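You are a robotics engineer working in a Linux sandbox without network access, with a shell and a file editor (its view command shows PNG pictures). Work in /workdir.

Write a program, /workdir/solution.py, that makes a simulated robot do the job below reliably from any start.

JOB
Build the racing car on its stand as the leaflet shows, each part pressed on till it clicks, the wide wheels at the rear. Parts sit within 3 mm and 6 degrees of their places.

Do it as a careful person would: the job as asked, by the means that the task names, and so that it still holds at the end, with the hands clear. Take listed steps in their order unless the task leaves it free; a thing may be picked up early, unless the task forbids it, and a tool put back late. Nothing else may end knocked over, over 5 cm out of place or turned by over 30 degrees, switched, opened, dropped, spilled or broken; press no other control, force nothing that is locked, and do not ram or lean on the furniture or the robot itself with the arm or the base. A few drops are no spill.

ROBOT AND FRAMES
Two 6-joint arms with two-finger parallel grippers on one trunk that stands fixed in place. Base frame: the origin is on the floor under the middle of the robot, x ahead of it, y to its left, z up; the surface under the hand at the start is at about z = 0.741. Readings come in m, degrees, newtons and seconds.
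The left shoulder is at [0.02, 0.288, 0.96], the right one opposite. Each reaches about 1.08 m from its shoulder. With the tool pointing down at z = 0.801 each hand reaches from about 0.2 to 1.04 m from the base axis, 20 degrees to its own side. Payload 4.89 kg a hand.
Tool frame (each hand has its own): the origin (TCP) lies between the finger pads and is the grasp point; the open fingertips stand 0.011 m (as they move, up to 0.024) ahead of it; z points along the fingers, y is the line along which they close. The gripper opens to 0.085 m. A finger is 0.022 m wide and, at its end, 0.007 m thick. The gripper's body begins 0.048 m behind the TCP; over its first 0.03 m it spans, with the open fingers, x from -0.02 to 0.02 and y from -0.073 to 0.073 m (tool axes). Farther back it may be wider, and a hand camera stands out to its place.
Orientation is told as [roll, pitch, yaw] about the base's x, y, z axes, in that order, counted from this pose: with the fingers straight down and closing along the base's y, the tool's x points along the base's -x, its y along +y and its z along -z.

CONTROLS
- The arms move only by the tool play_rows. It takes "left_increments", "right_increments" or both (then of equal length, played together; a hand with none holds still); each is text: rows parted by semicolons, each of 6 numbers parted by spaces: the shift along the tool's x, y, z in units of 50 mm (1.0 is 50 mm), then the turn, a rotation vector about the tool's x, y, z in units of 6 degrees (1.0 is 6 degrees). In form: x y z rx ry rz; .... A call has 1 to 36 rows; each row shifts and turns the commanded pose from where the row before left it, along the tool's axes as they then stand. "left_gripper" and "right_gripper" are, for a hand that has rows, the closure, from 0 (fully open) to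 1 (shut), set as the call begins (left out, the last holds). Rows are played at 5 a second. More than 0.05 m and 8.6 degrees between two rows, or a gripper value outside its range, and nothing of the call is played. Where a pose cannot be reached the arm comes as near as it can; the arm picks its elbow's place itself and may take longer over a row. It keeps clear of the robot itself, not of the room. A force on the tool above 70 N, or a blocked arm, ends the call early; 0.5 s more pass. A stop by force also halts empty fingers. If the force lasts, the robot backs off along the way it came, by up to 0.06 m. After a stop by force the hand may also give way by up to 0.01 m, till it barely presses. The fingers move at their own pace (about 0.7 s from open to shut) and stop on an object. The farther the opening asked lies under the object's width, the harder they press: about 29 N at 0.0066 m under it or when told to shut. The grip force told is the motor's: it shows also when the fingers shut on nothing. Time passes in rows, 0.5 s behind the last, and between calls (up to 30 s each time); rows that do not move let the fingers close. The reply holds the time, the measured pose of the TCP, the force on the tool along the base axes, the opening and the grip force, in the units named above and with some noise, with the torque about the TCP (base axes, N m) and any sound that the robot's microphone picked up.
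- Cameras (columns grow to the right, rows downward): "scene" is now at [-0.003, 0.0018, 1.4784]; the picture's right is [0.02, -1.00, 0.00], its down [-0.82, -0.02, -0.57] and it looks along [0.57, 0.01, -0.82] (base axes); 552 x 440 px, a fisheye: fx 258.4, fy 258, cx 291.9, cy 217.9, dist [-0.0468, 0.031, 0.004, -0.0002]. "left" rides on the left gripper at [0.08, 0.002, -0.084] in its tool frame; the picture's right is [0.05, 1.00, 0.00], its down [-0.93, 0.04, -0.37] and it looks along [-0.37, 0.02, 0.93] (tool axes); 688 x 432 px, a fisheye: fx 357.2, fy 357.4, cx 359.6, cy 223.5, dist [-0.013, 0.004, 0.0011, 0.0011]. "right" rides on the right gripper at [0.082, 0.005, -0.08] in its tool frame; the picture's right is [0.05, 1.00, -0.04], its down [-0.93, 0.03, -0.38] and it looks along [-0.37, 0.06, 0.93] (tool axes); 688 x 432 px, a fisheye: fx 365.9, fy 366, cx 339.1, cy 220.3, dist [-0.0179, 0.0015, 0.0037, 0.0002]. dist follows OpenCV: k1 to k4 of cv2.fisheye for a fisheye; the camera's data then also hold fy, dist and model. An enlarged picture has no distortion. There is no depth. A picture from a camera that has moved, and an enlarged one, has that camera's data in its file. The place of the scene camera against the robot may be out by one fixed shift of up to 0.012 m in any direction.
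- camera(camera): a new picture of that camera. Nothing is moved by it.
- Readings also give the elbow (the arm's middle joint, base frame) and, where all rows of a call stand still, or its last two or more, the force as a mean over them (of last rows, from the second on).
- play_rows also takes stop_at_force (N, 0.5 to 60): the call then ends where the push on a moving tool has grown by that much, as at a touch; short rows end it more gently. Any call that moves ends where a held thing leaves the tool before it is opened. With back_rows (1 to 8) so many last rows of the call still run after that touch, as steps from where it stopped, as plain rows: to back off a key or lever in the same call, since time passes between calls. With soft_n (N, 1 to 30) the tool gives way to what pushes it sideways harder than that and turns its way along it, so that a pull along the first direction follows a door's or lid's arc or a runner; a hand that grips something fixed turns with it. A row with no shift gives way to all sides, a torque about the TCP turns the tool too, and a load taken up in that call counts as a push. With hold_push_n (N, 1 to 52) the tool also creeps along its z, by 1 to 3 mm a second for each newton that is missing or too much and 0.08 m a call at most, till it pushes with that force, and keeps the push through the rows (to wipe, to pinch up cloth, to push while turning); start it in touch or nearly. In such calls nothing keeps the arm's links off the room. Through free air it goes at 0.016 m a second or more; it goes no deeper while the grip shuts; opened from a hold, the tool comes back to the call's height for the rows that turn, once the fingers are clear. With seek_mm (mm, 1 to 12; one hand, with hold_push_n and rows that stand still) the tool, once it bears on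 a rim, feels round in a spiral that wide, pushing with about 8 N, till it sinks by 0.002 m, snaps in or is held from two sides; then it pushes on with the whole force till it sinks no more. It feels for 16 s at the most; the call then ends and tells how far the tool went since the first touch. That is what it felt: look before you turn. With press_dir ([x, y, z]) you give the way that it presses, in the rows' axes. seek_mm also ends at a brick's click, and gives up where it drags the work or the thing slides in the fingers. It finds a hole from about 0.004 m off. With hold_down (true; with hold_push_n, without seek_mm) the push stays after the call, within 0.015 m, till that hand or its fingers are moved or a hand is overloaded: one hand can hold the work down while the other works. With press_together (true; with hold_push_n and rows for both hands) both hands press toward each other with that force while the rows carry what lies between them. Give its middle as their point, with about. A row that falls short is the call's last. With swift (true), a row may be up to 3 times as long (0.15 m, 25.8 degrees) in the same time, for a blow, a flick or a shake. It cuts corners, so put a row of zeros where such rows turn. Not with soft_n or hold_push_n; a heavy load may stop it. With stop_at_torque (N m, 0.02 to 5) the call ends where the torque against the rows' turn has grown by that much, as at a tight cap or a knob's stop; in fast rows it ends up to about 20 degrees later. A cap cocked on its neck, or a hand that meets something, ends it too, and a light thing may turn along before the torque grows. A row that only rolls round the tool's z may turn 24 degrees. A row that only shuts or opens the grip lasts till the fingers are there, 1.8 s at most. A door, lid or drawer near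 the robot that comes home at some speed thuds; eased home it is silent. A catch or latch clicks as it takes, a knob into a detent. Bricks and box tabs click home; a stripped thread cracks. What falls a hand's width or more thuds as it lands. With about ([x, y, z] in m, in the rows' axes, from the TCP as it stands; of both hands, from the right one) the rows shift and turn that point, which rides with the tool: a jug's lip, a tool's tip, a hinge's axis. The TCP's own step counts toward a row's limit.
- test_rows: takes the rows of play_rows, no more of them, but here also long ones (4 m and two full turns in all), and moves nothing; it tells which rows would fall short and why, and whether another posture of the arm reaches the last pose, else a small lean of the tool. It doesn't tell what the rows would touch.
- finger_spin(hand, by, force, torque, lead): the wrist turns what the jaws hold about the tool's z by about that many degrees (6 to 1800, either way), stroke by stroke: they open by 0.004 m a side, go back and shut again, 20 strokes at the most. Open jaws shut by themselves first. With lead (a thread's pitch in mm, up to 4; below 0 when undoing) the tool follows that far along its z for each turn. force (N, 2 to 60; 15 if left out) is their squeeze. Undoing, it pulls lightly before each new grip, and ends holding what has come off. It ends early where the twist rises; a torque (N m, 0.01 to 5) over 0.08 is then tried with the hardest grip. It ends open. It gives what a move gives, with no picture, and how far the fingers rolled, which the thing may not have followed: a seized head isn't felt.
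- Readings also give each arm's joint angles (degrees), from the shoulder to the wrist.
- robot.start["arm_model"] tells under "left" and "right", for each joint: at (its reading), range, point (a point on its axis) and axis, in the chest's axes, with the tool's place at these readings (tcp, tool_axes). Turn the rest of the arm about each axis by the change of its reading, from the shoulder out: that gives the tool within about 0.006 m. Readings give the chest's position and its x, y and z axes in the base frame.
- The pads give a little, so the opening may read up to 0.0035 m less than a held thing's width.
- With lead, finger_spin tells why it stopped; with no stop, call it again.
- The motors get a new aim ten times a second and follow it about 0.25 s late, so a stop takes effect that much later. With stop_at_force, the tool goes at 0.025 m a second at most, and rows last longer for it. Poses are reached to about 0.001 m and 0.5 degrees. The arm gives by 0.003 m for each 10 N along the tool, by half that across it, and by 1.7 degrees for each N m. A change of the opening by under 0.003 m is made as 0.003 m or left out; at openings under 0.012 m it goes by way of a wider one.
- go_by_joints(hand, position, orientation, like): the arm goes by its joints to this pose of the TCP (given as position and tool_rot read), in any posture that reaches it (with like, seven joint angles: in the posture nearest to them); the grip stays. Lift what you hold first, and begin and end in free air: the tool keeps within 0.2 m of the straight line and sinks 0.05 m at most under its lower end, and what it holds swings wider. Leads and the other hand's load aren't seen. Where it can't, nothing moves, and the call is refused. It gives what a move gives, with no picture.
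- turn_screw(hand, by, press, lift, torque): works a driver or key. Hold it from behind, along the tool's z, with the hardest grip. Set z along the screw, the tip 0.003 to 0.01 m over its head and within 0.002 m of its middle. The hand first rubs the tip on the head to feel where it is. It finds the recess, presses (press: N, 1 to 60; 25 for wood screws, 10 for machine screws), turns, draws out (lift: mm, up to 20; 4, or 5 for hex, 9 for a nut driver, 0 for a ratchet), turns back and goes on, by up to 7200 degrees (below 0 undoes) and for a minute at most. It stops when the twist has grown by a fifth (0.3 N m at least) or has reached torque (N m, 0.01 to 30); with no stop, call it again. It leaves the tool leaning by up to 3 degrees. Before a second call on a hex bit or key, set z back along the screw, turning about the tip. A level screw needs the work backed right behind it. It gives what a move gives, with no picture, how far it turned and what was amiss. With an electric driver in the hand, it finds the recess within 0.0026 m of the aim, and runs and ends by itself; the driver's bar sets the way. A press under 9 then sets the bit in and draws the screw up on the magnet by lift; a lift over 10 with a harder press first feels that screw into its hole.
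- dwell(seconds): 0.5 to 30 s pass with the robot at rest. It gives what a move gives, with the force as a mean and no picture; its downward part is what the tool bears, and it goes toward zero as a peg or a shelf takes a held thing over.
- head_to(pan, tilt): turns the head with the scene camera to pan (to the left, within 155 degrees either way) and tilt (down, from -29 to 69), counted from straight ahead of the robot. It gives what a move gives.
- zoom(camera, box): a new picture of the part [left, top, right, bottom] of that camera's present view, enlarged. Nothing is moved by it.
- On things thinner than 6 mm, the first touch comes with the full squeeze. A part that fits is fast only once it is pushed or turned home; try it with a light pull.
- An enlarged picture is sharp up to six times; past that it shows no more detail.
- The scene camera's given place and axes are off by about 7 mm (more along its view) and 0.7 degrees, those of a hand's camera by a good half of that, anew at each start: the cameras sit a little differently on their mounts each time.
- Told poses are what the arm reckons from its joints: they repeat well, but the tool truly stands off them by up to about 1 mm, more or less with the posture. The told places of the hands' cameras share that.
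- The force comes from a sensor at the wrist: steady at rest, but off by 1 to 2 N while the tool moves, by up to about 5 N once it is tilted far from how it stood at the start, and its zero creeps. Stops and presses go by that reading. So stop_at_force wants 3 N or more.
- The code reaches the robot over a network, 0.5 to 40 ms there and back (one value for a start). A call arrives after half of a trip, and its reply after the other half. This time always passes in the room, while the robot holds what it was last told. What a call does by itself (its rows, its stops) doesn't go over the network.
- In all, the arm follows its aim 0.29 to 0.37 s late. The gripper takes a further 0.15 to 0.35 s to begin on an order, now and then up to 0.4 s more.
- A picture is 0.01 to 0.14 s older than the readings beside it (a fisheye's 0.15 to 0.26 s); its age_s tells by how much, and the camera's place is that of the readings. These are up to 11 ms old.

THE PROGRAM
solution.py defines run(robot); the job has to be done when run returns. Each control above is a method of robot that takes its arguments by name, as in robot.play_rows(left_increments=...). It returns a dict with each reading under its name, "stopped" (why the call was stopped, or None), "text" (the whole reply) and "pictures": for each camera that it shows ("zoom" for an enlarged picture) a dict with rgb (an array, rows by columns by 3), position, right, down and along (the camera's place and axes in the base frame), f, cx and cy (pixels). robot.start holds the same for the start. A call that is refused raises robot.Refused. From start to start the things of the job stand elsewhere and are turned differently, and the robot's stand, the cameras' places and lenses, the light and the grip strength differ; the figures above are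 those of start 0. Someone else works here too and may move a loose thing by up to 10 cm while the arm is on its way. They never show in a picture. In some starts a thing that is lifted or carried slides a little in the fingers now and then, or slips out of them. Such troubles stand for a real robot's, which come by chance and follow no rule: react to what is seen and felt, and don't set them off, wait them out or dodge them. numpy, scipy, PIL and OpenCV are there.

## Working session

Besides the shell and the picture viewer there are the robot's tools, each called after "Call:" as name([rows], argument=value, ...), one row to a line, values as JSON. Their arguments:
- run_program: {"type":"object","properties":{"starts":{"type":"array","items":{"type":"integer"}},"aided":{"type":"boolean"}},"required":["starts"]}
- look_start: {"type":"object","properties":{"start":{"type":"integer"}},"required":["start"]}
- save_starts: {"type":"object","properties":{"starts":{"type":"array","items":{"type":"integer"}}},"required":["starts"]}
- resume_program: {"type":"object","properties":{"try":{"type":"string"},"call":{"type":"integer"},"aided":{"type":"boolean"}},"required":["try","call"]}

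Start 0 reads:
time: 0.0
left_position: [0.5444, 0.133, 1.0083]
left_tool_rot: [0.0, 0.0, 0.0]
left_ft_force: [0.0, 0.0, 0.0]
left_torque: [0.0, 0.0, 0.0]
left_gripper_width: 0.085
left_gripper_force: 0.0
left_joint angles: [16.9, 10.3, 0.0, 98.7, 109.0, 90.0, 16.9]
left_elbow: [0.131, 0.391, 1.3779]
right_position: [0.5712, -0.383, 1.0998]
right_tool_rot: [0.0, 0.0, 0.0]
right_ft_force: [0.0, 0.0, 0.0]
right_torque: [0.0, 0.0, 0.0]
right_gripper_width: 0.085
right_gripper_force: 0.2
right_joint angles: [-11.0, 0.7, 0.0, 95.6, 96.4, 90.0, -11.0]
right_elbow: [0.0659, -0.4141, 1.3849]
chest position: [0.0, 0.0002, 0.96]
chest axes: [[1.0, -0.0002, 0.0], [0.0002, 1.0, 0.0], [0.0, 0.0, 1.0]]
head pan, tilt: [1.2, 55.5]
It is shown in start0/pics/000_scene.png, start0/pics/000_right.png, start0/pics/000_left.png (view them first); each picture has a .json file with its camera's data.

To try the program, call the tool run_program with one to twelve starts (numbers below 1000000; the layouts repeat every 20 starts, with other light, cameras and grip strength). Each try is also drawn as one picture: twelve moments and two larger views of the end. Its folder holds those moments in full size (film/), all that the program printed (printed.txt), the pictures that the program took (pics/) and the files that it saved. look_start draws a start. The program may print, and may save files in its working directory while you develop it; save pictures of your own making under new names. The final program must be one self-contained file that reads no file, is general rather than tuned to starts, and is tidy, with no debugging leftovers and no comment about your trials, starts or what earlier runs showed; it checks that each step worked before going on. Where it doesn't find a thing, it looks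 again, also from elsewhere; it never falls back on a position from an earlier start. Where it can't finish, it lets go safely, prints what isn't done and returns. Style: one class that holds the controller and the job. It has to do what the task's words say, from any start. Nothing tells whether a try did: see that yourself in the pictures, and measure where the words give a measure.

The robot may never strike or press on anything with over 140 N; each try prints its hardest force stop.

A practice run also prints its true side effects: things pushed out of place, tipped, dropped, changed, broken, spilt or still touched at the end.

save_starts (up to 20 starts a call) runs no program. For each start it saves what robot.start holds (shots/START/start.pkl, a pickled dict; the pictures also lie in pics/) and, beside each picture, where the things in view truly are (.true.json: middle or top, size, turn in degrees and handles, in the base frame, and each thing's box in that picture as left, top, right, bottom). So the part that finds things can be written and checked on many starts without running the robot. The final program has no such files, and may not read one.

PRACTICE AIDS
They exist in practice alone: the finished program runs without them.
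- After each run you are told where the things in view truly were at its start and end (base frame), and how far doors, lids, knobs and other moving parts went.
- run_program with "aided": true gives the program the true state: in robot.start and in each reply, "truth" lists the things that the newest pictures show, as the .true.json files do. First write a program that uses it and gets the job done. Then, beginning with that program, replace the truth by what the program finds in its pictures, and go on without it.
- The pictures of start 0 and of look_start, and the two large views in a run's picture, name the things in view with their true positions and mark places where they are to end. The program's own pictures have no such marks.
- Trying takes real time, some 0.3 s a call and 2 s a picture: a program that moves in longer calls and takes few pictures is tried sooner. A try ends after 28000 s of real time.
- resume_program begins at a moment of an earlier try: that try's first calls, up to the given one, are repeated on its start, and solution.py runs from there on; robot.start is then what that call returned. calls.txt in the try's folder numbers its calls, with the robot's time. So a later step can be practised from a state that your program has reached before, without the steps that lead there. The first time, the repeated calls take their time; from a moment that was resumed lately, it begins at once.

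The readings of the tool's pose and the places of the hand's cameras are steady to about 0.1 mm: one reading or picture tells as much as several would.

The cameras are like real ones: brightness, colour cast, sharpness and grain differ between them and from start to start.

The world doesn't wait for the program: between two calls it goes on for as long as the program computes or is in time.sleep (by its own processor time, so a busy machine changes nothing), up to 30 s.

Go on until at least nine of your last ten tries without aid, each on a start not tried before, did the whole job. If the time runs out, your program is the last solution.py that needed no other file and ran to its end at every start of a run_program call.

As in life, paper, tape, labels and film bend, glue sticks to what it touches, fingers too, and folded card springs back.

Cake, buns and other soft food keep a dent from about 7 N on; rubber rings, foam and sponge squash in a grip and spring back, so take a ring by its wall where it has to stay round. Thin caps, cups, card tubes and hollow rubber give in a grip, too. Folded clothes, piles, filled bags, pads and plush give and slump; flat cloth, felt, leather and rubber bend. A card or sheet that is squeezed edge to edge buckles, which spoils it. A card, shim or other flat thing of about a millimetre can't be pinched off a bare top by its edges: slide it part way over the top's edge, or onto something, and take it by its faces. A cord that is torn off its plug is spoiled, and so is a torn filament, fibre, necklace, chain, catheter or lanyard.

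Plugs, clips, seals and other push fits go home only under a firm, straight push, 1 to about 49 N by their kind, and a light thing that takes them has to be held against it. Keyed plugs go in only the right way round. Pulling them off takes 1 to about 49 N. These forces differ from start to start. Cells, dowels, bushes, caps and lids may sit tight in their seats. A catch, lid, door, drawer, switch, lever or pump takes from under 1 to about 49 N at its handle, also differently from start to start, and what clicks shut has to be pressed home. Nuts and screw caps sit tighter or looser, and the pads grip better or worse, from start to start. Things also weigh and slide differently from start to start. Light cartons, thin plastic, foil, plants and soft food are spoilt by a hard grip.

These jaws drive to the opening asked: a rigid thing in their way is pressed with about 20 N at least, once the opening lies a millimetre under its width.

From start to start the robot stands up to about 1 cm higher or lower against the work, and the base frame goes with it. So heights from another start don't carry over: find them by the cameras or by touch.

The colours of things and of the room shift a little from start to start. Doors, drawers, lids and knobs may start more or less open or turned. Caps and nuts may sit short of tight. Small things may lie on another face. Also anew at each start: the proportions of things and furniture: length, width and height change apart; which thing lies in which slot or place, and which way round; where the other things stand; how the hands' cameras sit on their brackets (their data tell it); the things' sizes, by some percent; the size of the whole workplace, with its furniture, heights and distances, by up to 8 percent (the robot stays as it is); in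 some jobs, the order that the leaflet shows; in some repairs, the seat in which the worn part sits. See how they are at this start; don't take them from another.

View /workdir/start0/pics/000_scene.png

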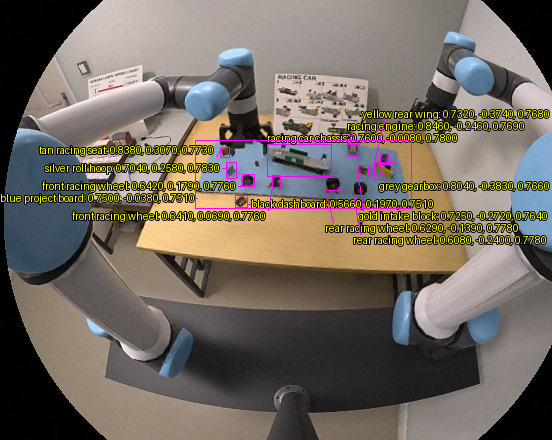

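View /workdir/start0/pics/000_right.png

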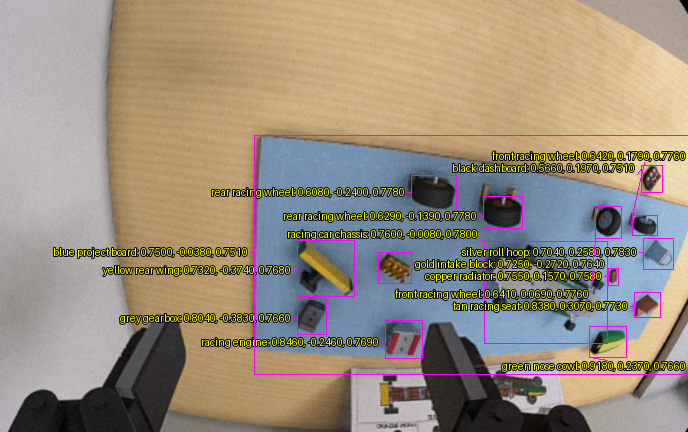

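View /workdir/start0/pics/000_left.png

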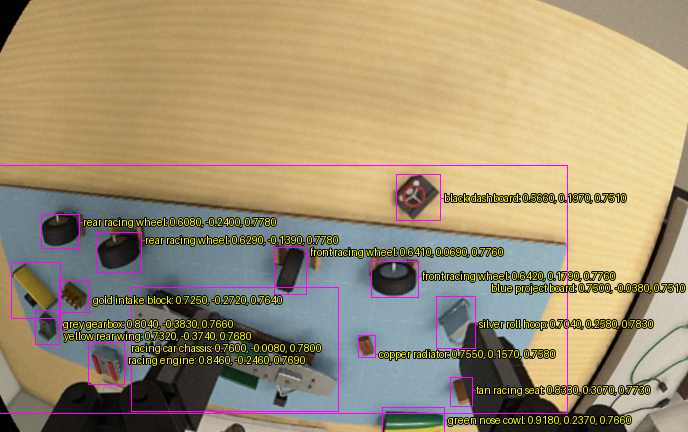

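```bash
cd /workdir; ls -laR . | head -50; cat start0/pics/*.json; nproc; free -g; python3 -V
```

```text
.:
total 16
drwxr-xr-x  4 agent agent 4096 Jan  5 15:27 .
drwxr-xr-x 22 root  root  4096 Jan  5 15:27 ..
drwxr-xr-x  2 agent agent 4096 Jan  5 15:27 pics
drwxr-xr-x  3 agent agent 4096 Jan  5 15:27 start0

./pics:
total 8
drwxr-xr-x 2 agent agent 4096 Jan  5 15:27 .
drwxr-xr-x 4 agent agent 4096 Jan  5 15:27 ..

./start0:
total 12
drwxr-xr-x 3 agent agent 4096 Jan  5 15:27 .
drwxr-xr-x 4 agent agent 4096 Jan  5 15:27 ..
drwxr-xr-x 2 agent agent 4096 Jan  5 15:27 pics

./start0/pics:
total 1252
drwxr-xr-x 2 agent agent   4096 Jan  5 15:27 .
drwxr-xr-x 3 agent agent   4096 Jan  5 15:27 ..
-rw-r--r-- 1 agent agent    271 Jan  1  1970 000_left.json
-rw-r--r-- 1 agent agent 429850 Jan  1  1970 000_left.png
-rw-r--r-- 1 agent agent    273 Jan  1  1970 000_right.json
-rw-r--r-- 1 agent agent 457173 Jan  1  1970 000_right.png
-rw-r--r-- 1 agent agent    272 Jan  1  1970 000_scene.json
-rw-r--r-- 1 agent agent 370590 Jan  1  1970 000_scene.png
{"position": [0.4637, 0.1342, 1.0936], "right": [-0.0487, 0.9988, 0.0013], "down": [0.9293, 0.0448, 0.3665], "along": [0.366, 0.0191, -0.9305], "f": 357.2, "cx": 359.6, "cy": 223.5, "fy": 357.4, "dist": [-0.013, 0.004, 0.0011, 0.0011], "model": "fisheye", "age_s": 0.238}{"position": [0.4891, -0.3776, 1.1809], "right": [-0.0528, 0.9978, 0.0413], "down": [0.9259, 0.0334, 0.3763], "along": [0.374, 0.058, -0.9256], "f": 365.9, "cx": 339.1, "cy": 220.3, "fy": 366.0, "dist": [-0.0179, 0.0015, 0.0037, 0.0002], "model": "fisheye", "age_s": 0.252}{"position": [-0.003, 0.0018, 1.4784], "right": [0.0208, -0.9998, 0.0], "down": [-0.8238, -0.0172, -0.5666], "along": [0.5664, 0.0118, -0.824], "f": 258.4, "cx": 291.9, "cy": 217.9, "fy": 258.0, "dist":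 [-0.0468, 0.031, 0.004, -0.0002], "model": "fisheye", "age_s": 0.214}2
               total        used        free      shared  buff/cache   available
Mem:               3           0           3           0           0           3
Swap:              0           0           0
Python 3.13.15
```

Call:
save_starts(starts=[0,1,2,3,4,5,6,7,8,9,10,11,12,13,14,15,16,17,18,19])

```text
shots/0: start.pkl, pics/000_scene.true.json, pics/000_right.true.json, pics/000_left.true.json
shots/1: start.pkl, pics/000_scene.true.json, pics/000_right.true.json, pics/000_left.true.json
shots/2: start.pkl, pics/000_scene.true.json, pics/000_right.true.json, pics/000_left.true.json
shots/3: start.pkl, pics/000_scene.true.json, pics/000_right.true.json, pics/000_left.true.json
shots/4: start.pkl, pics/000_scene.true.json, pics/000_right.true.json, pics/000_left.true.json
shots/5: start.pkl, pics/000_scene.true.json, pics/000_right.true.json, pics/000_left.true.json
shots/6: start.pkl, pics/000_scene.true.json, pics/000_right.true.json, pics/000_left.true.json
shots/7: start.pkl, pics/000_scene.true.json, pics/000_right.true.json, pics/000_left.true.json
shots/8: start.pkl, pics/000_scene.true.json, pics/000_right.true.json, pics/000_left.true.json
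shots/9: start.pkl, pics/000_scene.true.json, pics/000_right.true.json, pics/000_left.true.json
shots/10: start.pkl, pics/000_scene.true.json, pics/000_right.true.json, pics/000_left.true.json
shots/11: start.pkl, pics/000_scene.true.json, pics/000_right.true.json, pics/000_left.true.json
shots/12: start.pkl, pics/000_scene.true.json, pics/000_right.true.json, pics/000_left.true.json
shots/13: start.pkl, pics/000_scene.true.json, pics/000_right.true.json, pics/000_left.true.json
shots/14: start.pkl, pics/000_scene.true.json, pics/000_right.true.json, pics/000_left.true.json
shots/15: start.pkl, pics/000_scene.true.json, pics/000_right.true.json, pics/000_left.true.json
shots/16: start.pkl, pics/000_scene.true.json, pics/000_right.true.json, pics/000_left.true.json
shots/17: start.pkl, pics/000_scene.true.json, pics/000_right.true.json, pics/000_left.true.json
shots/18: start.pkl, pics/000_scene.true.json, pics/000_right.true.json, pics/000_left.true.json
shots/19: start.pkl, pics/000_scene.true.json, pics/000_right.true.json, pics/000_left.true.json
```

Call:
look_start(start=0)

```text
time: 0.0
left_position: [0.5444, 0.133, 1.0083]
left_tool_rot: [0.0, 0.0, 0.0]
left_ft_force: [0.0, 0.0, 0.0]
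left_torque: [0.0, 0.0, 0.0]
left_gripper_width: 0.085
left_gripper_force: 0.0
left_joint angles: [16.9, 10.3, 0.0, 98.7, 109.0, 90.0, 16.9]
left_elbow: [0.131, 0.391, 1.3779]
right_position: [0.5712, -0.383, 1.0998]
right_tool_rot: [0.0, 0.0, 0.0]
right_ft_force: [0.0, 0.0, 0.0]
right_torque: [0.0, 0.0, 0.0]
right_gripper_width: 0.085
right_gripper_force: 0.2
right_joint angles: [-11.0, 0.7, 0.0, 95.6, 96.4, 90.0, -11.0]
right_elbow: [0.0659, -0.4141, 1.3849]
chest position: [0.0, 0.0002, 0.96]
chest axes: [[1.0, -0.0002, 0.0], [0.0002, 1.0, 0.0], [0.0, 0.0, 1.0]]
head pan, tilt: [1.2, 55.5]
pictures: runs/002_start0/pics/000_scene.png, runs/002_start0/pics/000_right.png, runs/002_start0/pics/000_left.png
```

```bash
cd /workdir; cat shots/0/pics/000_scene.true.json; echo; python3 -c "
import pickle
d=pickle.load(open('shots/0/start.pkl','rb'))
for k,v in d.items():
    if k=='pictures':
        for c,p in v.items(): print(c,{a:(b if a!='rgb' else b.shape) for a,b in p.items()})
    else: print(k,v)
"; ls shots/0/pics; pip list 2>/dev/null; which gcc g++ cc
```

```text
{"time_s": 0.0, "things": [{"name": "racing car chassis", "centre": [0.76, -0.008, 0.78], "size": [0.268, 0.1, 0.054], "yaw": -111.0, "tilt": 0, "foot_top_z": [0.753, 0.807], "box": [267, 144, 331, 176]}, {"name": "copper radiator", "centre": [0.755, 0.157, 0.758], "size": [0.011, 0.024, 0.014], "yaw": -70.0, "tilt": 90, "foot_top_z": [0.753, 0.764]}, {"name": "green nose cowl", "centre": [0.918, 0.237, 0.766], "size": [0.089, 0.05, 0.026], "yaw": -92.0, "tilt": 0, "foot_top_z": [0.753, 0.779]}, {"name": "tan racing seat", "centre": [0.838, 0.307, 0.773], "size": [0.041, 0.037, 0.041], "yaw": -155.0, "tilt": 0, "foot_top_z": [0.753, 0.794], "box": [220, 147, 229, 157]}, {"name": "black dashboard", "centre":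 [0.566, 0.197, 0.751], "size": [0.02, 0.039, 0.031], "yaw": -129.0, "tilt": 90, "foot_top_z": [0.741, 0.761], "box": [235, 195, 247, 207]}, {"name": "silver roll hoop", "centre": [0.704, 0.258, 0.783], "size": [0.012, 0.041, 0.06], "yaw": 52.0, "tilt": 0, "foot_top_z": [0.753, 0.812], "box": [226, 162, 236, 178]}, {"name": "racing engine", "centre": [0.846, -0.246, 0.769], "size": [0.043, 0.043, 0.032], "yaw": 172.0, "tilt": 0, "foot_top_z": [0.753, 0.785], "box": [347, 144, 359, 156]}, {"name": "gold intake block", "centre": [0.725, -0.272, 0.764], "size": [0.037, 0.021, 0.022], "yaw": -121.0, "tilt": 0, "foot_top_z": [0.753, 0.775], "box": [358, 165, 368, 175]}, {"name": "grey gearbox", "centre": [0.804, -0.383, 0.766], "size": [0.039, 0.026, 0.026], "yaw": 155.0, "tilt": 0, "foot_top_z": [0.753, 0.779], "box": [380, 153, 388, 164]}, {"name": "yellow rear wing", "centre": [0.732, -0.374, 0.768], "size": [0.032, 0.085, 0.045], "yaw": -42.0, "tilt": 85, "foot_top_z": [0.75, 0.786], "box": [374, 162, 395, 179]}, {"name": "front racing wheel", "centre": [0.642, 0.179, 0.776], "size": [0.046, 0.046, 0.027], "yaw": 96.0, "tilt": 90, "foot_top_z": [0.753, 0.799], "box": [242, 174, 254, 186]}, {"name": "front racing wheel", "centre": [0.641, 0.069, 0.776], "size": [0.046, 0.046, 0.027], "yaw": 161.0, "tilt": 90, "foot_top_z": [0.753, 0.799], "box": [272, 175, 280, 187]}, {"name": "rear racing wheel", "centre": [0.629, -0.139, 0.778], "size": [0.052, 0.052, 0.033], "yaw": 97.0, "tilt": 90, "foot_top_z": [0.753, 0.804], "box": [325, 177, 341, 190]}, {"name": "rear racing wheel", "centre": [0.608, -0.24, 0.778], "size": [0.052, 0.052, 0.033], "yaw": 85.0, "tilt": 90, "foot_top_z": [0.753, 0.804], "box": [353, 181, 367, 195]}, {"name": "blue project board", "centre": [0.75, -0.038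, 0.751], "size": [0.844, 0.329, 0.019], "yaw": -94.0, "tilt": 0, "foot_top_z": [0.741, 0.76], "box": [195, 140, 411, 208]}]}
stopped None
text time: 0.0
left_position: [0.5444, 0.133, 1.0083]
left_tool_rot: [0.0, 0.0, 0.0]
left_ft_force: [0.0, 0.0, 0.0]
left_torque: [0.0, 0.0, 0.0]
left_gripper_width: 0.085
left_gripper_force: 0.0
left_joint angles: [16.9, 10.3, 0.0, 98.7, 109.0, 90.0, 16.9]
left_elbow: [0.131, 0.391, 1.3779]
right_position: [0.5712, -0.383, 1.0998]
right_tool_rot: [0.0, 0.0, 0.0]
right_ft_force: [0.0, 0.0, 0.0]
right_torque: [0.0, 0.0, 0.0]
right_gripper_width: 0.085
right_gripper_force: 0.2
right_joint angles: [-11.0, 0.7, 0.0, 95.6, 96.4, 90.0, -11.0]
right_elbow: [0.0659, -0.4141, 1.3849]
chest position: [0.0, 0.0002, 0.96]
chest axes: [[1.0, -0.0002, 0.0], [0.0002, 1.0, 0.0], [0.0, 0.0, 1.0]]
head pan, tilt: [1.2, 55.5]
time 0.0
left_position [0.5444, 0.133, 1.0083]
left_tool_rot [0.0, 0.0, 0.0]
left_ft_force [0.0, 0.0, 0.0]
left_torque [0.0, 0.0, 0.0]
left_gripper_width 0.085
left_gripper_force 0.0
left_joint angles [16.9, 10.3, 0.0, 98.7, 109.0, 90.0, 16.9]
left_elbow [0.131, 0.391, 1.3779]
right_position [0.5712, -0.383, 1.0998]
right_tool_rot [0.0, 0.0, 0.0]
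right_ft_force [0.0, 0.0, 0.0]
right_torque [0.0, 0.0, 0.0]
right_gripper_width 0.085
right_gripper_force 0.2
right_joint angles [-11.0, 0.7, 0.0, 95.6, 96.4, 90.0, -11.0]
right_elbow [0.0659, -0.4141, 1.3849]
chest position [0.0, 0.0002, 0.96]
chest axes [[1.0, -0.0002, 0.0], [0.0002, 1.0, 0.0], [0.0, 0.0, 1.0]]
head pan, tilt [1.2, 55.5]
scene {'position': array([-0.003 ,  0.0018,  1.4784]), 'right': array([ 0.0208, -0.9998,  0.    ]), 'down': array([-0.8238, -0.0172, -0.5666]), 'along': array([ 0.5664,  0.0118, -0.824 ]), 'f': 258.4, 'cx': 291.9, 'cy': 217.9, 'fy': 258.0, 'dist': array([-0.0468,  0.031 ,  0.004 , -0.0002]), 'model': 'fisheye', 'age_s': 0.214, 'rgb': (440, 552, 3)}
right {'position': array([ 0.4891, -0.3776,  1.1809]), 'right': array([-0.0528,  0.9978,  0.0413]), 'down': array([0.9259, 0.0334, 0.3763]), 'along': array([ 0.374 ,  0.058 , -0.9256]), 'f': 365.9, 'cx': 339.1, 'cy': 220.3, 'fy': 366.0, 'dist': array([-0.0179,  0.0015,  0.0037,  0.0002]), 'model': 'fisheye', 'age_s': 0.252, 'rgb': (432, 688, 3)}
left {'position': array([0.4637, 0.1342, 1.0936]), 'right': array([-0.0487,  0.9988,  0.0013]), 'down': array([0.9293, 0.0448, 0.3665]), 'along': array([ 0.366 ,  0.0191, -0.9305]), 'f': 357.2, 'cx': 359.6, 'cy': 223.5, 'fy': 357.4, 'dist': array([-0.013 ,  0.004 ,  0.0011,  0.0011]), 'model': 'fisheye', 'age_s': 0.238, 'rgb': (432, 688, 3)}
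arm_model {'left': {'at': [16.88, 10.35, 0.0, 98.66, 109.01, 90.01, 16.87], 'range': [[-170.0, 170.0], [-95.0, 112.0], [0.0, 0.0], [2.0, 164.0], [-66.0, 273.0], [-170.0, 170.0], [-175.0, 175.0]], 'point': [[0.06, 0.42, 0.0], [0.0199, 0.2879, 0.0], [0.0199, 0.2879, 0.0], [0.131, 0.3911, 0.4181], [0.4857, 0.2835, 0.2904], [0.4488, 0.162, 0.2904], [0.5445, 0.133, 0.1904]], 'axis': [[0.0, 0.0, -1.0], [0.2904, 0.9569, 0.0], [0.0, 0.0, 0.0], [0.2904, 0.9569, 0.0], [-0.2904, -0.9569, 0.0], [0.9569, -0.2904, 0.0001], [-0.0001, -0.0002, 1.0]], 'slides': [False, False, False, False, False, False, False], 'tcp': [0.5445, 0.133, 0.0484], 'tool_axes': [[-1.0, 0.0002, -0.0001], [0.0002, 1.0, 0.0002], [0.0001, 0.0002, -1.0]]}, 'right': {'at': [-11.03, 0.67, 0.0, 95.65, 96.35, 89.95, -11.01], 'range': [[-170.0, 170.0], [-95.0, 112.0], [0.0, 0.0], [2.0, 164.0], [-66.0, 273.0], [-170.0, 170.0], [-175.0, 175.0]], 'point': [[0.06, -0.42, 0.0], [0.0864, -0.2846, 0.0], [0.0864, -0.2846, 0.0], [0.0662, -0.4141, 0.425], [0.4487, -0.4886, 0.3818], [0.473, -0.364, 0.3818], [0.5712, -0.383, 0.2818]], 'axis': [[0.0, 0.0, 1.0], [0.1913, 0.9815, 0.0], [0.0, 0.0, 0.0], [0.1913, 0.9815, 0.0], [-0.1913, -0.9815, 0.0], [-0.9815, 0.1913, -0.0005], [0.0006, 0.0007, -1.0]], 'slides': [False, False, False, False, False, False, False], 'tcp': [0.5713, -0.3829, 0.1398], 'tool_axes': [[-1.0, 0.0004, -0.0006], [0.0004, 1.0, 0.0007], [0.0006, 0.0007, -1.0]]}}
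000_left.json
000_left.png
000_left.true.json
000_right.json
000_right.png
000_right.true.json
000_scene.json
000_scene.png
000_scene.true.jsonwhich: no gcc in (/usr/local/sbin:/usr/local/bin:/usr/sbin:/usr/bin:/sbin:/bin)
which: no g++ in (/usr/local/sbin:/usr/local/bin:/usr/sbin:/usr/bin:/sbin:/bin)
which: no cc in (/usr/local/sbin:/usr/local/bin:/usr/sbin:/usr/bin:/sbin:/bin)
```

```bash
mkdir -p /workdir/dev; cd /workdir; cat > dev/base.py <<'E'
import numpy as np, cv2, pickle
from scipy.spatial.transform import Rotation as Rot
R0=np.diag([-1.,1.,-1.])
def unit(v): v=np.asarray(v,float); return v/np.linalg.norm(v)
def rpy2R(r): return Rot.from_euler('xyz',r,degrees=True).as_matrix()@R0
def R2rpy(R): return Rot.from_matrix(R@R0.T).as_euler('xyz',degrees=True)
class Ctl:
    def __init__(s,robot):
        s.r=robot; s.last=robot.start; s.n=0
        s.cam={}
        s.cmd={h:s.pose(h) for h in('left','right')}
        for h in ('left','right'):
            p=robot.start['pictures'].get(h) or robot.camera(camera=h)['pictures'][h]
            P,R=s.pose(h)
            s.cam[h]=(R.T@(np.array(p['position'])-P), R.T@np.array([p['right'],p['down'],p['along']]).T, p['f'],p['cx'],p['cy'])
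    def pose(s,h): return np.array(s.last[h+'_position']),rpy2R(s.last[h+'_tool_rot'])
    def rows(s,h,P,R,step=0.045,ang=8):
        P0,Ra=s.pose(h)
        rv=Rot.from_matrix(Ra.T@R).as_rotvec()
        n=int(max(1,np.ceil(np.linalg.norm(P-P0)/step),np.ceil(np.degrees(np.linalg.norm(rv))/ang)))
        out=[]
        for i in range(n):
            Ri=Ra@Rot.from_rotvec(rv*i/n).as_matrix()
            out.append(np.r_[Ri.T@(P-P0)/n/0.05,np.degrees(rv)/n/6])
        return out
    def play(s,h,rows,grip=None,**k):
        for i in range(0,len(rows),36):
            a={h+'_increments':'; '.join(' '.join('%.5f'%x for x in r) for r in rows[i:i+36])}
            if grip is not None: a[h+'_gripper']=grip
            s.last=s.r.play_rows(**a,**k)
            if s.last['stopped']: print('STOP',s.last['stopped']); break
        return s.last
    def move(s,h,P,R=None,grip=None,step=0.045,**k):
        if R is None: R=s.pose(h)[1]
        return s.play(h,s.rows(h,np.array(P,float),R,step),grip,**k)
    def lookpose(s,h,target,dirn,down,dist):
        z=unit(dirn); x=unit(np.cross(down,z)); y=np.cross(z,x)
        Rc=np.array([x,y,z]).T
        t,Rt=s.cam[h][:2]
        R=Rc@Rt.T
        return np.array(target)-z*dist-R@t,R
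    def snap(s,c,name,box=None):
        o=s.r.camera(camera=c) if box is None else s.r.zoom(camera=c,box=[int(b) for b in box])
        p=o['pictures'][c if box is None else 'zoom']
        cv2.imwrite(name+'.png',p['rgb'][:,:,::-1])
        pickle.dump((p,o.get('truth')),open(name+'.pkl','wb'))
        return p
E
cat dev/base.py > solution.py; cat >> solution.py <<'E'
def run(robot):
    c=Ctl(robot)
    print([m for m in dir(robot) if not m.startswith('_')])
    p=c.snap('scene','z1',[265,65,375,145]); print({k:(v if k!='rgb' else v.shape) for k,v in p.items()})
    p=c.snap('scene','z2',[190,130,420,215]); print({k:(v if k!='rgb' else v.shape) for k,v in p.items()})
    p=c.snap('scene','z3',[260,130,340,190]); print({k:(v if k!='rgb' else v.shape) for k,v in p.items()})
    o=c.move('left',[0.5,0.35,1.05])
    print(o['text']); print(o.keys(), o['pictures'].keys()); print(o.get('truth'))
    P,R=c.lookpose('right',[0.76,-0.008,0.78],[0,0,-1],[1,0,0],0.28)
    c.move('right',P,R)
    c.snap('right','a1')
    p=c.snap('right','a2',[140,100,540,340]); print({k:(v if k!='rgb' else v.shape) for k,v in p.items()})
    P,R=c.lookpose('right',[1.05,-0.1,0.85],[1,0,-0.6],[0,0,1],0.3)
    c.move('right',P,R)
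    c.snap('right','b1')
    c.snap('right','b2',[100,50,590,380])
E
```

```text
(no output)
```

Call:
run_program(starts=[0], aided=true)

```text
start 0: the program ran to its end; ended at 8 s after 10 calls; force stops 0; side effects: none; picture: runs/003_start0/film.png
truly, at the start (base frame, m): racing car chassis middle [0.76, -0.008, 0.78], turned -111.0 degrees; copper radiator middle [0.755, 0.157, 0.758], turned -70.0 degrees; green nose cowl middle [0.918, 0.237, 0.766], turned -92.0 degrees; tan racing seat middle [0.838, 0.307, 0.773], turned -155.0 degrees; black dashboard middle [0.566, 0.197, 0.751], turned -129.0 degrees; silver roll hoop middle [0.704, 0.258, 0.783], turned 52.0 degrees; racing engine middle [0.846, -0.246, 0.769], turned 172.0 degrees; gold intake block middle [0.725, -0.272, 0.764], turned -121.0 degrees; grey gearbox middle [0.804, -0.383, 0.766], turned 155.0 degrees; yellow rear wing middle [0.732, -0.374, 0.768], turned -42.0 degrees; front racing wheel middle [0.642, 0.179, 0.776], turned 96.0 degrees; front racing wheel middle [0.641, 0.069, 0.776], turned 161.0 degrees; rear racing wheel middle [0.629, -0.139, 0.778], turned 97.0 degrees; rear racing wheel middle [0.608, -0.24, 0.778], turned 85.0 degrees; blue project board middle [0.75, -0.038, 0.751], turned -94.0 degrees
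truly, at the end (base frame, m): racing car chassis middle [0.76, -0.008, 0.78], turned -111.0 degrees; copper radiator middle [0.755, 0.157, 0.758], turned -70.0 degrees; green nose cowl middle [0.918, 0.237, 0.766], turned -92.0 degrees; tan racing seat middle [0.838, 0.307, 0.773], turned -155.0 degrees; black dashboard middle [0.566, 0.197, 0.751], turned -129.0 degrees; silver roll hoop middle [0.704, 0.258, 0.783], turned 52.0 degrees; racing engine middle [0.846, -0.246, 0.769], turned 172.0 degrees; gold intake block middle [0.725, -0.272, 0.764], turned -121.0 degrees; grey gearbox middle [0.804, -0.383, 0.766], turned 155.0 degrees; yellow rear wing middle [0.732, -0.374, 0.768], turned -42.0 degrees; front racing wheel middle [0.642, 0.179, 0.776], turned 96.0 degrees; front racing wheel middle [0.641, 0.069, 0.776], turned 161.0 degrees; rear racing wheel middle [0.629, -0.139, 0.778], turned 97.0 degrees; rear racing wheel middle [0.608, -0.24, 0.778], turned 85.0 degrees; racing car leaflet middle [1.037, -0.112, 0.874], turned -93.0 degrees; blue project board middle [0.75, -0.038, 0.751], turned -94.0 degrees
', 'right_elbow', "left joints allow a turn about the tool's z of", 'chest position', 'chest axes', 'head pan, tilt', 'truth', 'pictures']) dict_keys([])
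[{'name': 'racing car chassis', 'centre': [0.76, -0.008, 0.78], 'size': [0.268, 0.1, 0.054], 'yaw': -111.0, 'tilt': 0, 'foot_top_z': [0.753, 0.807]}, {'name': 'copper radiator', 'centre': [0.755, 0.157, 0.758], 'size': [0.011, 0.024, 0.014], 'yaw': -70.0, 'tilt': 90, 'foot_top_z': [0.753, 0.764]}, {'name': 'green nose cowl', 'centre': [0.918, 0.237, 0.766], 'size': [0.089, 0.05, 0.026], 'yaw': -92.0, 'tilt': 0, 'foot_top_z': [0.753, 0.779]}, {'name': 'tan racing seat', 'centre': [0.838, 0.307, 0.773], 'size': [0.041, 0.037, 0.041], 'yaw': -155.0, 'tilt': 0, 'foot_top_z': [0.753, 0.794]}, {'name': 'black dashboard', 'centre': [0.566, 0.197, 0.751], 'size': [0.02, 0.039, 0.031], 'yaw': -129.0, 'tilt': 90, 'foot_top_z': [0.741, 0.761]}, {'name': 'silver roll hoop', 'centre': [0.704, 0.258, 0.783], 'size': [0.012, 0.041, 0.06], 'yaw': 52.0, 'tilt': 0, 'foot_top_z': [0.753, 0.812]}, {'name': 'racing engine', 'centre': [0.846, -0.246, 0.769], 'size': [0.043, 0.043, 0.032], 'yaw': 172.0, 'tilt': 0, 'foot_top_z': [0.753, 0.785]}, {'name': 'gold intake block', 'centre': [0.725, -0.272, 0.764], 'size': [0.037, 0.021, 0.022], 'yaw': -121.0, 'tilt': 0, 'foot_top_z': [0.753, 0.775]}, {'name': 'grey gearbox', 'centre': [0.804, -0.383, 0.766], 'size': [0.039, 0.026, 0.026], 'yaw': 155.0, 'tilt': 0, 'foot_top_z': [0.753, 0.779]}, {'name': 'yellow rear wing', 'centre': [0.732, -0.374, 0.768], 'size': [0.032, 0.085, 0.045], 'yaw': -42.0, 'tilt': 85, 'foot_top_z': [0.75, 0.786]}, {'name': 'front racing wheel', 'centre': [0.642, 0.179, 0.776], 'size': [0.046, 0.046, 0.027], 'yaw': 96.0, 'tilt': 90, 'foot_top_z': [0.753, 0.799]}, {'name': 'front racing wheel', 'centre': [0.641, 0.069, 0.776], 'size': [0.046, 0.046, 0.027], 'yaw': 161.0, 'tilt': 90, 'foot_top_z': [0.753, 0.799]}, {'name': 'rear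 racing wheel', 'centre': [0.629, -0.139, 0.778], 'size': [0.052, 0.052, 0.033], 'yaw': 97.0, 'tilt': 90, 'foot_top_z': [0.753, 0.804]}, {'name': 'rear racing wheel', 'centre': [0.608, -0.24, 0.778], 'size': [0.052, 0.052, 0.033], 'yaw': 85.0, 'tilt': 90, 'foot_top_z': [0.753, 0.804]}]
{'position': array([ 0.7256, -0.0542,  1.0753]), 'right': array([-0.0077,  1.    ,  0.006 ]), 'down': array([0.9987, 0.0073, 0.0497]), 'along': array([ 0.0497,  0.0063, -0.9987]), 'f': 536.8, 'cx': 341.9, 'cy': 344.4, 'age_s': 0.248, 'rgb': (688, 688, 3)}
```

```bash
cd /workdir/runs/003_start0; ls . pics; head -c 3000 printed.txt; cat calls.txt | cut -c1-200
```

```text
.:
a1.pkl
a1.png
a2.pkl
a2.png
b1.pkl
b1.png
b2.pkl
b2.png
calls.txt
film
film.png
pics
printed.txt
solution.py
z1.pkl
z1.png
z2.pkl
z2.png
z3.pkl
z3.png

pics:
000_left.json
000_left.png
000_right.json
000_right.png
000_scene.json
000_scene.png
001_zoom.json
001_zoom.png
002_zoom.json
002_zoom.png
003_zoom.json
003_zoom.png
006_right.json
006_right.png
008_zoom.json
008_zoom.png
010_right.json
010_right.png
011_zoom.json
011_zoom.png
['Refused', 'start']
{'position': array([-0.003 ,  0.0017,  1.4784]), 'right': array([ 0.021 , -0.9998,  0.    ]), 'down': array([-0.8238, -0.0173, -0.5666]), 'along': array([ 0.5664,  0.0119, -0.824 ]), 'f': 1082.2, 'cx': 130.5, 'cy': 822.2, 'age_s': 0.23, 'rgb': (552, 552, 3)}
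{'position': array([-0.003 ,  0.0017,  1.4784]), 'right': array([ 0.021 , -0.9998,  0.    ]), 'down': array([-0.8238, -0.0173, -0.5666]), 'along': array([ 0.5664,  0.0119, -0.824 ]), 'f': 543.8, 'cx': 239.1, 'cy': 386.4, 'age_s': 0.214, 'rgb': (552, 552, 3)}
{'position': array([-0.003 ,  0.0018,  1.4784]), 'right': array([ 0.0211, -0.9998,  0.    ]), 'down': array([-0.8238, -0.0174, -0.5666]), 'along': array([ 0.5664,  0.0119, -0.824 ]), 'f': 1686.0, 'cx': 219.2, 'cy': 672.1, 'age_s': 0.22, 'rgb': (552, 552, 3)}
time: 2.1
left_position: [0.4999, 0.3504, 1.0505]
left_tool_rot: [-0.1, 0.0, 0.0]
left_ft_force: [0.3, -0.1, -0.2]
left_torque: [-0.01, 0.03, -0.01]
left_gripper_width: 0.085
left_gripper_force: 0.1
left_joint angles: [-8.6, -7.8, 0.0, 110.8, 103.1, 89.9, -8.6]
left_elbow: [0.004, 0.4049, 1.3809]
right_position: [0.5712, -0.3827, 1.0999]
right_tool_rot: [0.0, 0.0, 0.0]
right_ft_force: [-0.3, -0.3, -0.3]
right_torque: [0.03, -0.03, -0.01]
right_gripper_width: 0.085
right_gripper_force: 0.0
right_joint angles: [-11.0, 0.7, 0.0, 95.6, 96.3, 90.0, -11.0]
right_elbow: [0.0659, -0.4141, 1.3849]
left joints allow a turn about the tool's z of: [160.0, -180.0]
chest position: [0.0, 0.0002, 0.96]
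chest axes: [[1.0, 0.0001, 0.0], [-0.0001, 1.0, 0.0], [0.0, 0.0, 1.0]]
head pan, tilt: [1.2, 55.5]
dict_keys(['stopped', 'text', 'time', 'left_position', 'left_tool_rot', 'left_ft_force', 'left_torque', 'left_gripper_width', 'left_gripper_force', 'left_joint angles', 'left_elbow', 'right_position', 'right_tool_rot', 'right_ft_force', 'right_torque', 'right_gripper_width', 'right_gripper_force', 'right_joint angles', 'right_elbow', "left joints allow a turn about the tool's z of", 'chest position', 'chest axes', 'head pan, tilt', 'truth', 'pictures']) dict_keys([])
[{'name': 'racing car chassis', 'centre': [0.76, -0.008, 0.78], 'size': [0.268, 0.1, 0.054], 'yaw': -111.0, 'tilt': 0, 'foot_top_z': [0.753, 0.807]}, {'name': 'copper radiator', 'centre': [0.755, 0.157, 0.758], 'size': [0.011, 0.024, 0.014], 'yaw': -70.0, 'tilt': 90, 'foot_top_z': [0.753, 0.764]}, {'name': 'green nose cowl', 'centre': [0.918, 0.237, 0.766], 'size': [0.089, 0.05, 0.026], 'yaw': -92.0, 'tilt': 0, 'foot_top_z': [0.753, 0.779]}, {'name': 'tan racing seat', 'centre': [0.838, 0.307, 0.773], 'size': [0.041, 0.037, 0.041], 'yaw': -155.0, 'tilt': 0, 'foot_top_z': [0.753, 0.794]}, {'name': 'black dashboard', 'centre': [0.566, 0.197, 0.751], 'size': [0.02, 0.039, 0.031], 'yaw': -129.0, 'tilt': 90, 'foot_top_z': [0.741, 0.761]}, {'name': 'silver roll hoop', 'centre': [0.704, 0.258, 0.783], 'size': [0.012, 0.041, 0.06], 'yaw': 52.0, 'tilt': 0, 'foot_top_z': [0.753, 0.812]}, {'name': 'racing engine', 'centre': [0.846, 1 0.1 s zoom
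2 0.1 s zoom
3 0.1 s zoom
4 2.1 s play_rows
5 5.0 s play_rows
6 5.0 s camera
7 5.1 s zoom
8 7.4 s play_rows
9 7.5 s camera
10 7.5 s zoom
```

View /workdir/runs/003_start0/film.png

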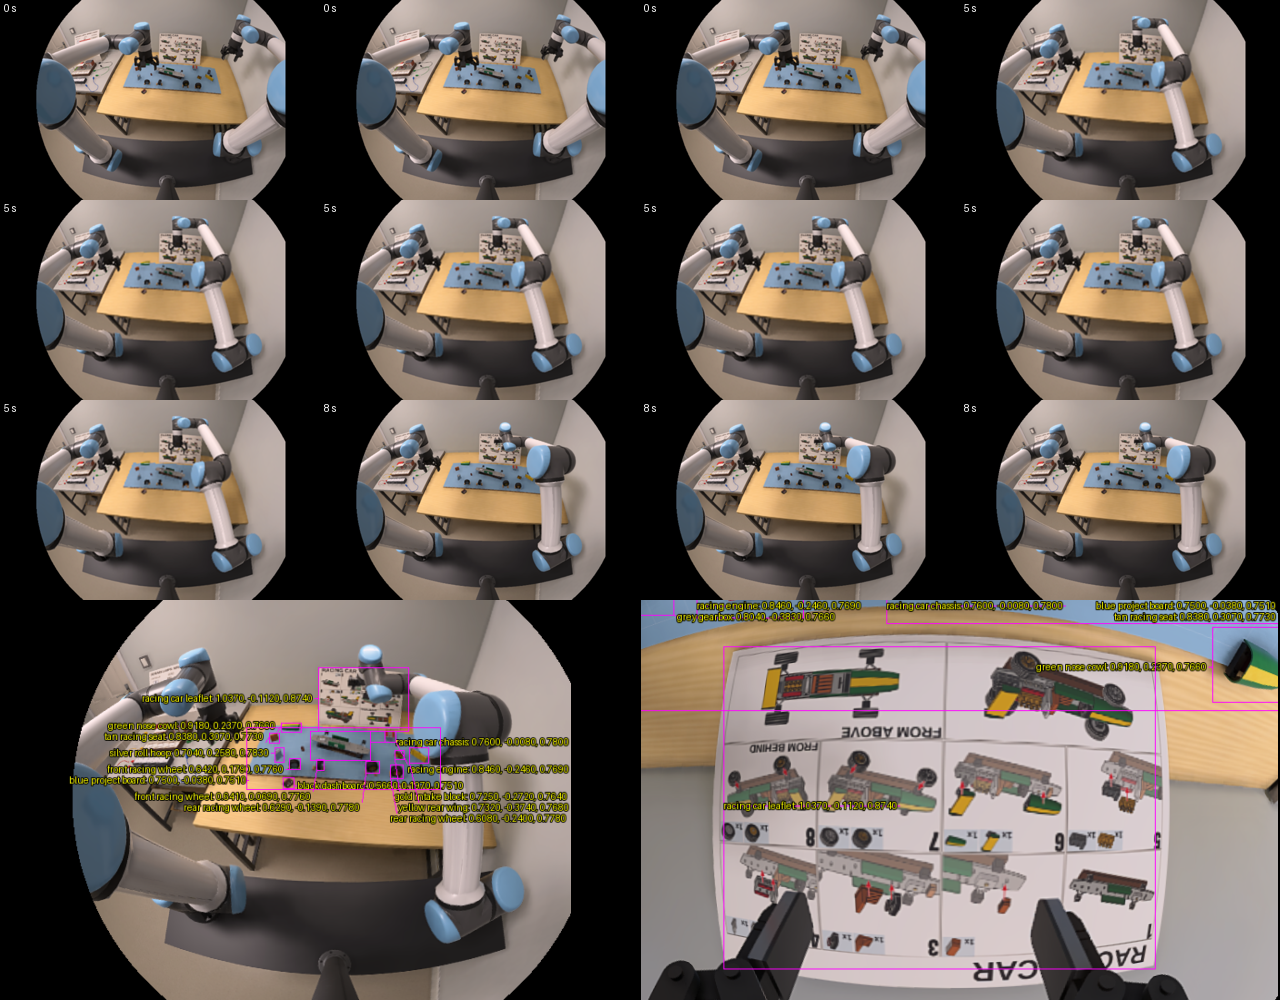

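```bash
cd /workdir/runs/003_start0; python3 -c "
import cv2,numpy as np
a=cv2.resize(cv2.imread('z1.png'),(688,688));b=cv2.imread('b2.png')[::-1,::-1]
c=cv2.resize(cv2.imread('z3.png'),(688,688));d=cv2.imread('a2.png')[::-1,::-1]
cv2.imwrite('/workdir/pics/m.png',np.vstack([np.hstack([a,b]),np.hstack([c,d])]))"
```

```text
(no output)
```

View /workdir/pics/m.png

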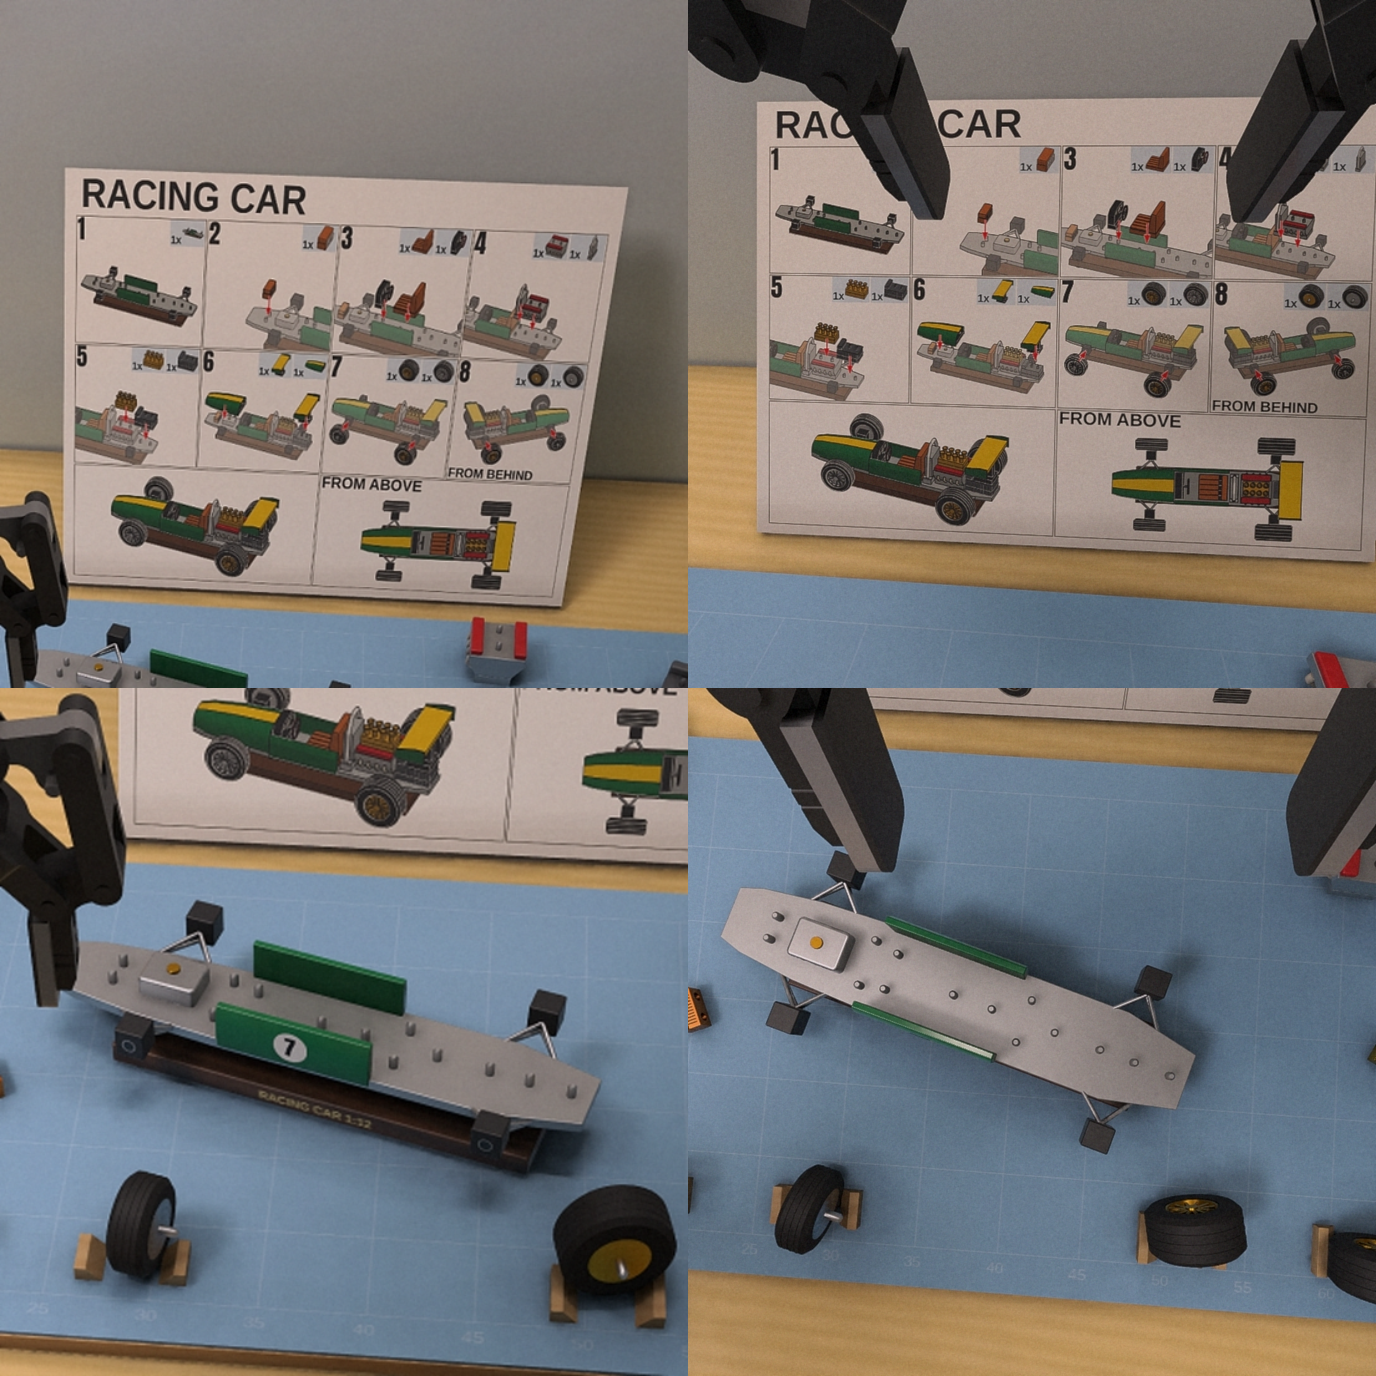

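```bash
cd /workdir; cat >> dev/base.py <<'E'
def project(p,X):
    X=np.atleast_2d(X)-p['position']
    c=X@np.array([p['right'],p['down'],p['along']]).T
    if p.get('model')=='fisheye':
        r=np.hypot(c[:,0],c[:,1]); th=np.arctan2(r,c[:,2]); k=p['dist']
        td=th*(1+k[0]*th**2+k[1]*th**4+k[2]*th**6+k[3]*th**8)/np.maximum(r,1e-12)
        return np.c_[p['cx']+p['f']*c[:,0]*td,p['cy']+p['fy']*c[:,1]*td]
    return np.c_[p['cx']+p['f']*c[:,0]/c[:,2],p['cy']+p['f']*c[:,1]/c[:,2]]
def campic(c,h):
    P,R=c.pose(h); t,Rt=c.cam[h][:2]; M=R@Rt
    p=dict(c.r.start['pictures'][h]); p.update(position=P+R@t,right=M[:,0],down=M[:,1],along=M[:,2]); return p
def zoomat(c,h,name,X,rad):
    p=campic(c,h); u=project(p,X)[0]; d=np.linalg.norm(X-p['position']); w=p['f']*rad/d
    return c.snap(h,name,[max(0,u[0]-w),max(0,u[1]-w),min(687,u[0]+w),min(431,u[1]+w)])
E
cat dev/base.py > solution.py; cat >> solution.py <<'E'
def run(robot):
    c=Ctl(robot)
    T={}
    for t in robot.start['truth']: T.setdefault(t['name'],t)
    c.move('left',[0.5,0.4,1.05])
    P,R=c.lookpose('right',[1.05,-0.11,0.93],[1,0,-0.35],[0,0,1],0.3)
    c.move('right',P,R)
    c.snap('right','L')
    print([t for t in robot.camera(camera='right')['truth'] if 'leaf' in t['name']])
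    for i,y in enumerate([0.035,-0.063,-0.16,-0.26]):
        for j,(x,z) in enumerate([(1.06,0.93),(1.035,0.86)]):
            zoomat(c,'right','L%d%d'%(j,i),np.array([x,y,z]),0.055)
    zoomat(c,'right','L20',np.array([1.01,-0.01,0.79]),0.065)
    zoomat(c,'right','L21',np.array([1.01,-0.2,0.79]),0.065)
    c.move('right',[0.6,-0.35,1.05],R0)
    for h,names in (('right',['racing car chassis','racing engine','gold intake block','grey gearbox','yellow rear wing','rear racing wheel']),('left',['copper radiator','green nose cowl','tan racing seat','black dashboard','silver roll hoop','front racing wheel'])):
        views=[(0,90),(0,35),(60,35),(120,35),(-60,35),(-120,35),(180,50)]
        for k,(az,el) in enumerate(views):
            for n in names:
                X=np.array(T[n]['centre']); a,e=np.radians([az,el])
                d=np.array([np.cos(a)*np.cos(e),np.sin(a)*np.cos(e),-np.sin(e)])
                down=[1,0,0] if el==90 else [0,0,1] if az==0 else [0,0,-1] if abs(az)>90 else [0,0,1]
                P,R=c.lookpose(h,X,d,down,0.3)
                if c.pose(h)[0][2]<0.95 and n==names[0]: c.move(h,c.pose(h)[0]+[0,0,0.1])
                if n==names[0]: c.move(h,P+[0,0,0.1],R)
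                c.move(h,P,R)
                print(n,k,np.round(c.pose(h)[0]-P,3))
                try: zoomat(c,h,'%s_%d'%(n.split()[-1]+n[0],k),X,np.linalg.norm(T[n]['size'])*0.55+0.006)
                except Exception as e: print(e)
        c.move(h,[0.5,0.4 if h=='left' else -0.4,1.05],R0)
E
```

```text
(no output)
```

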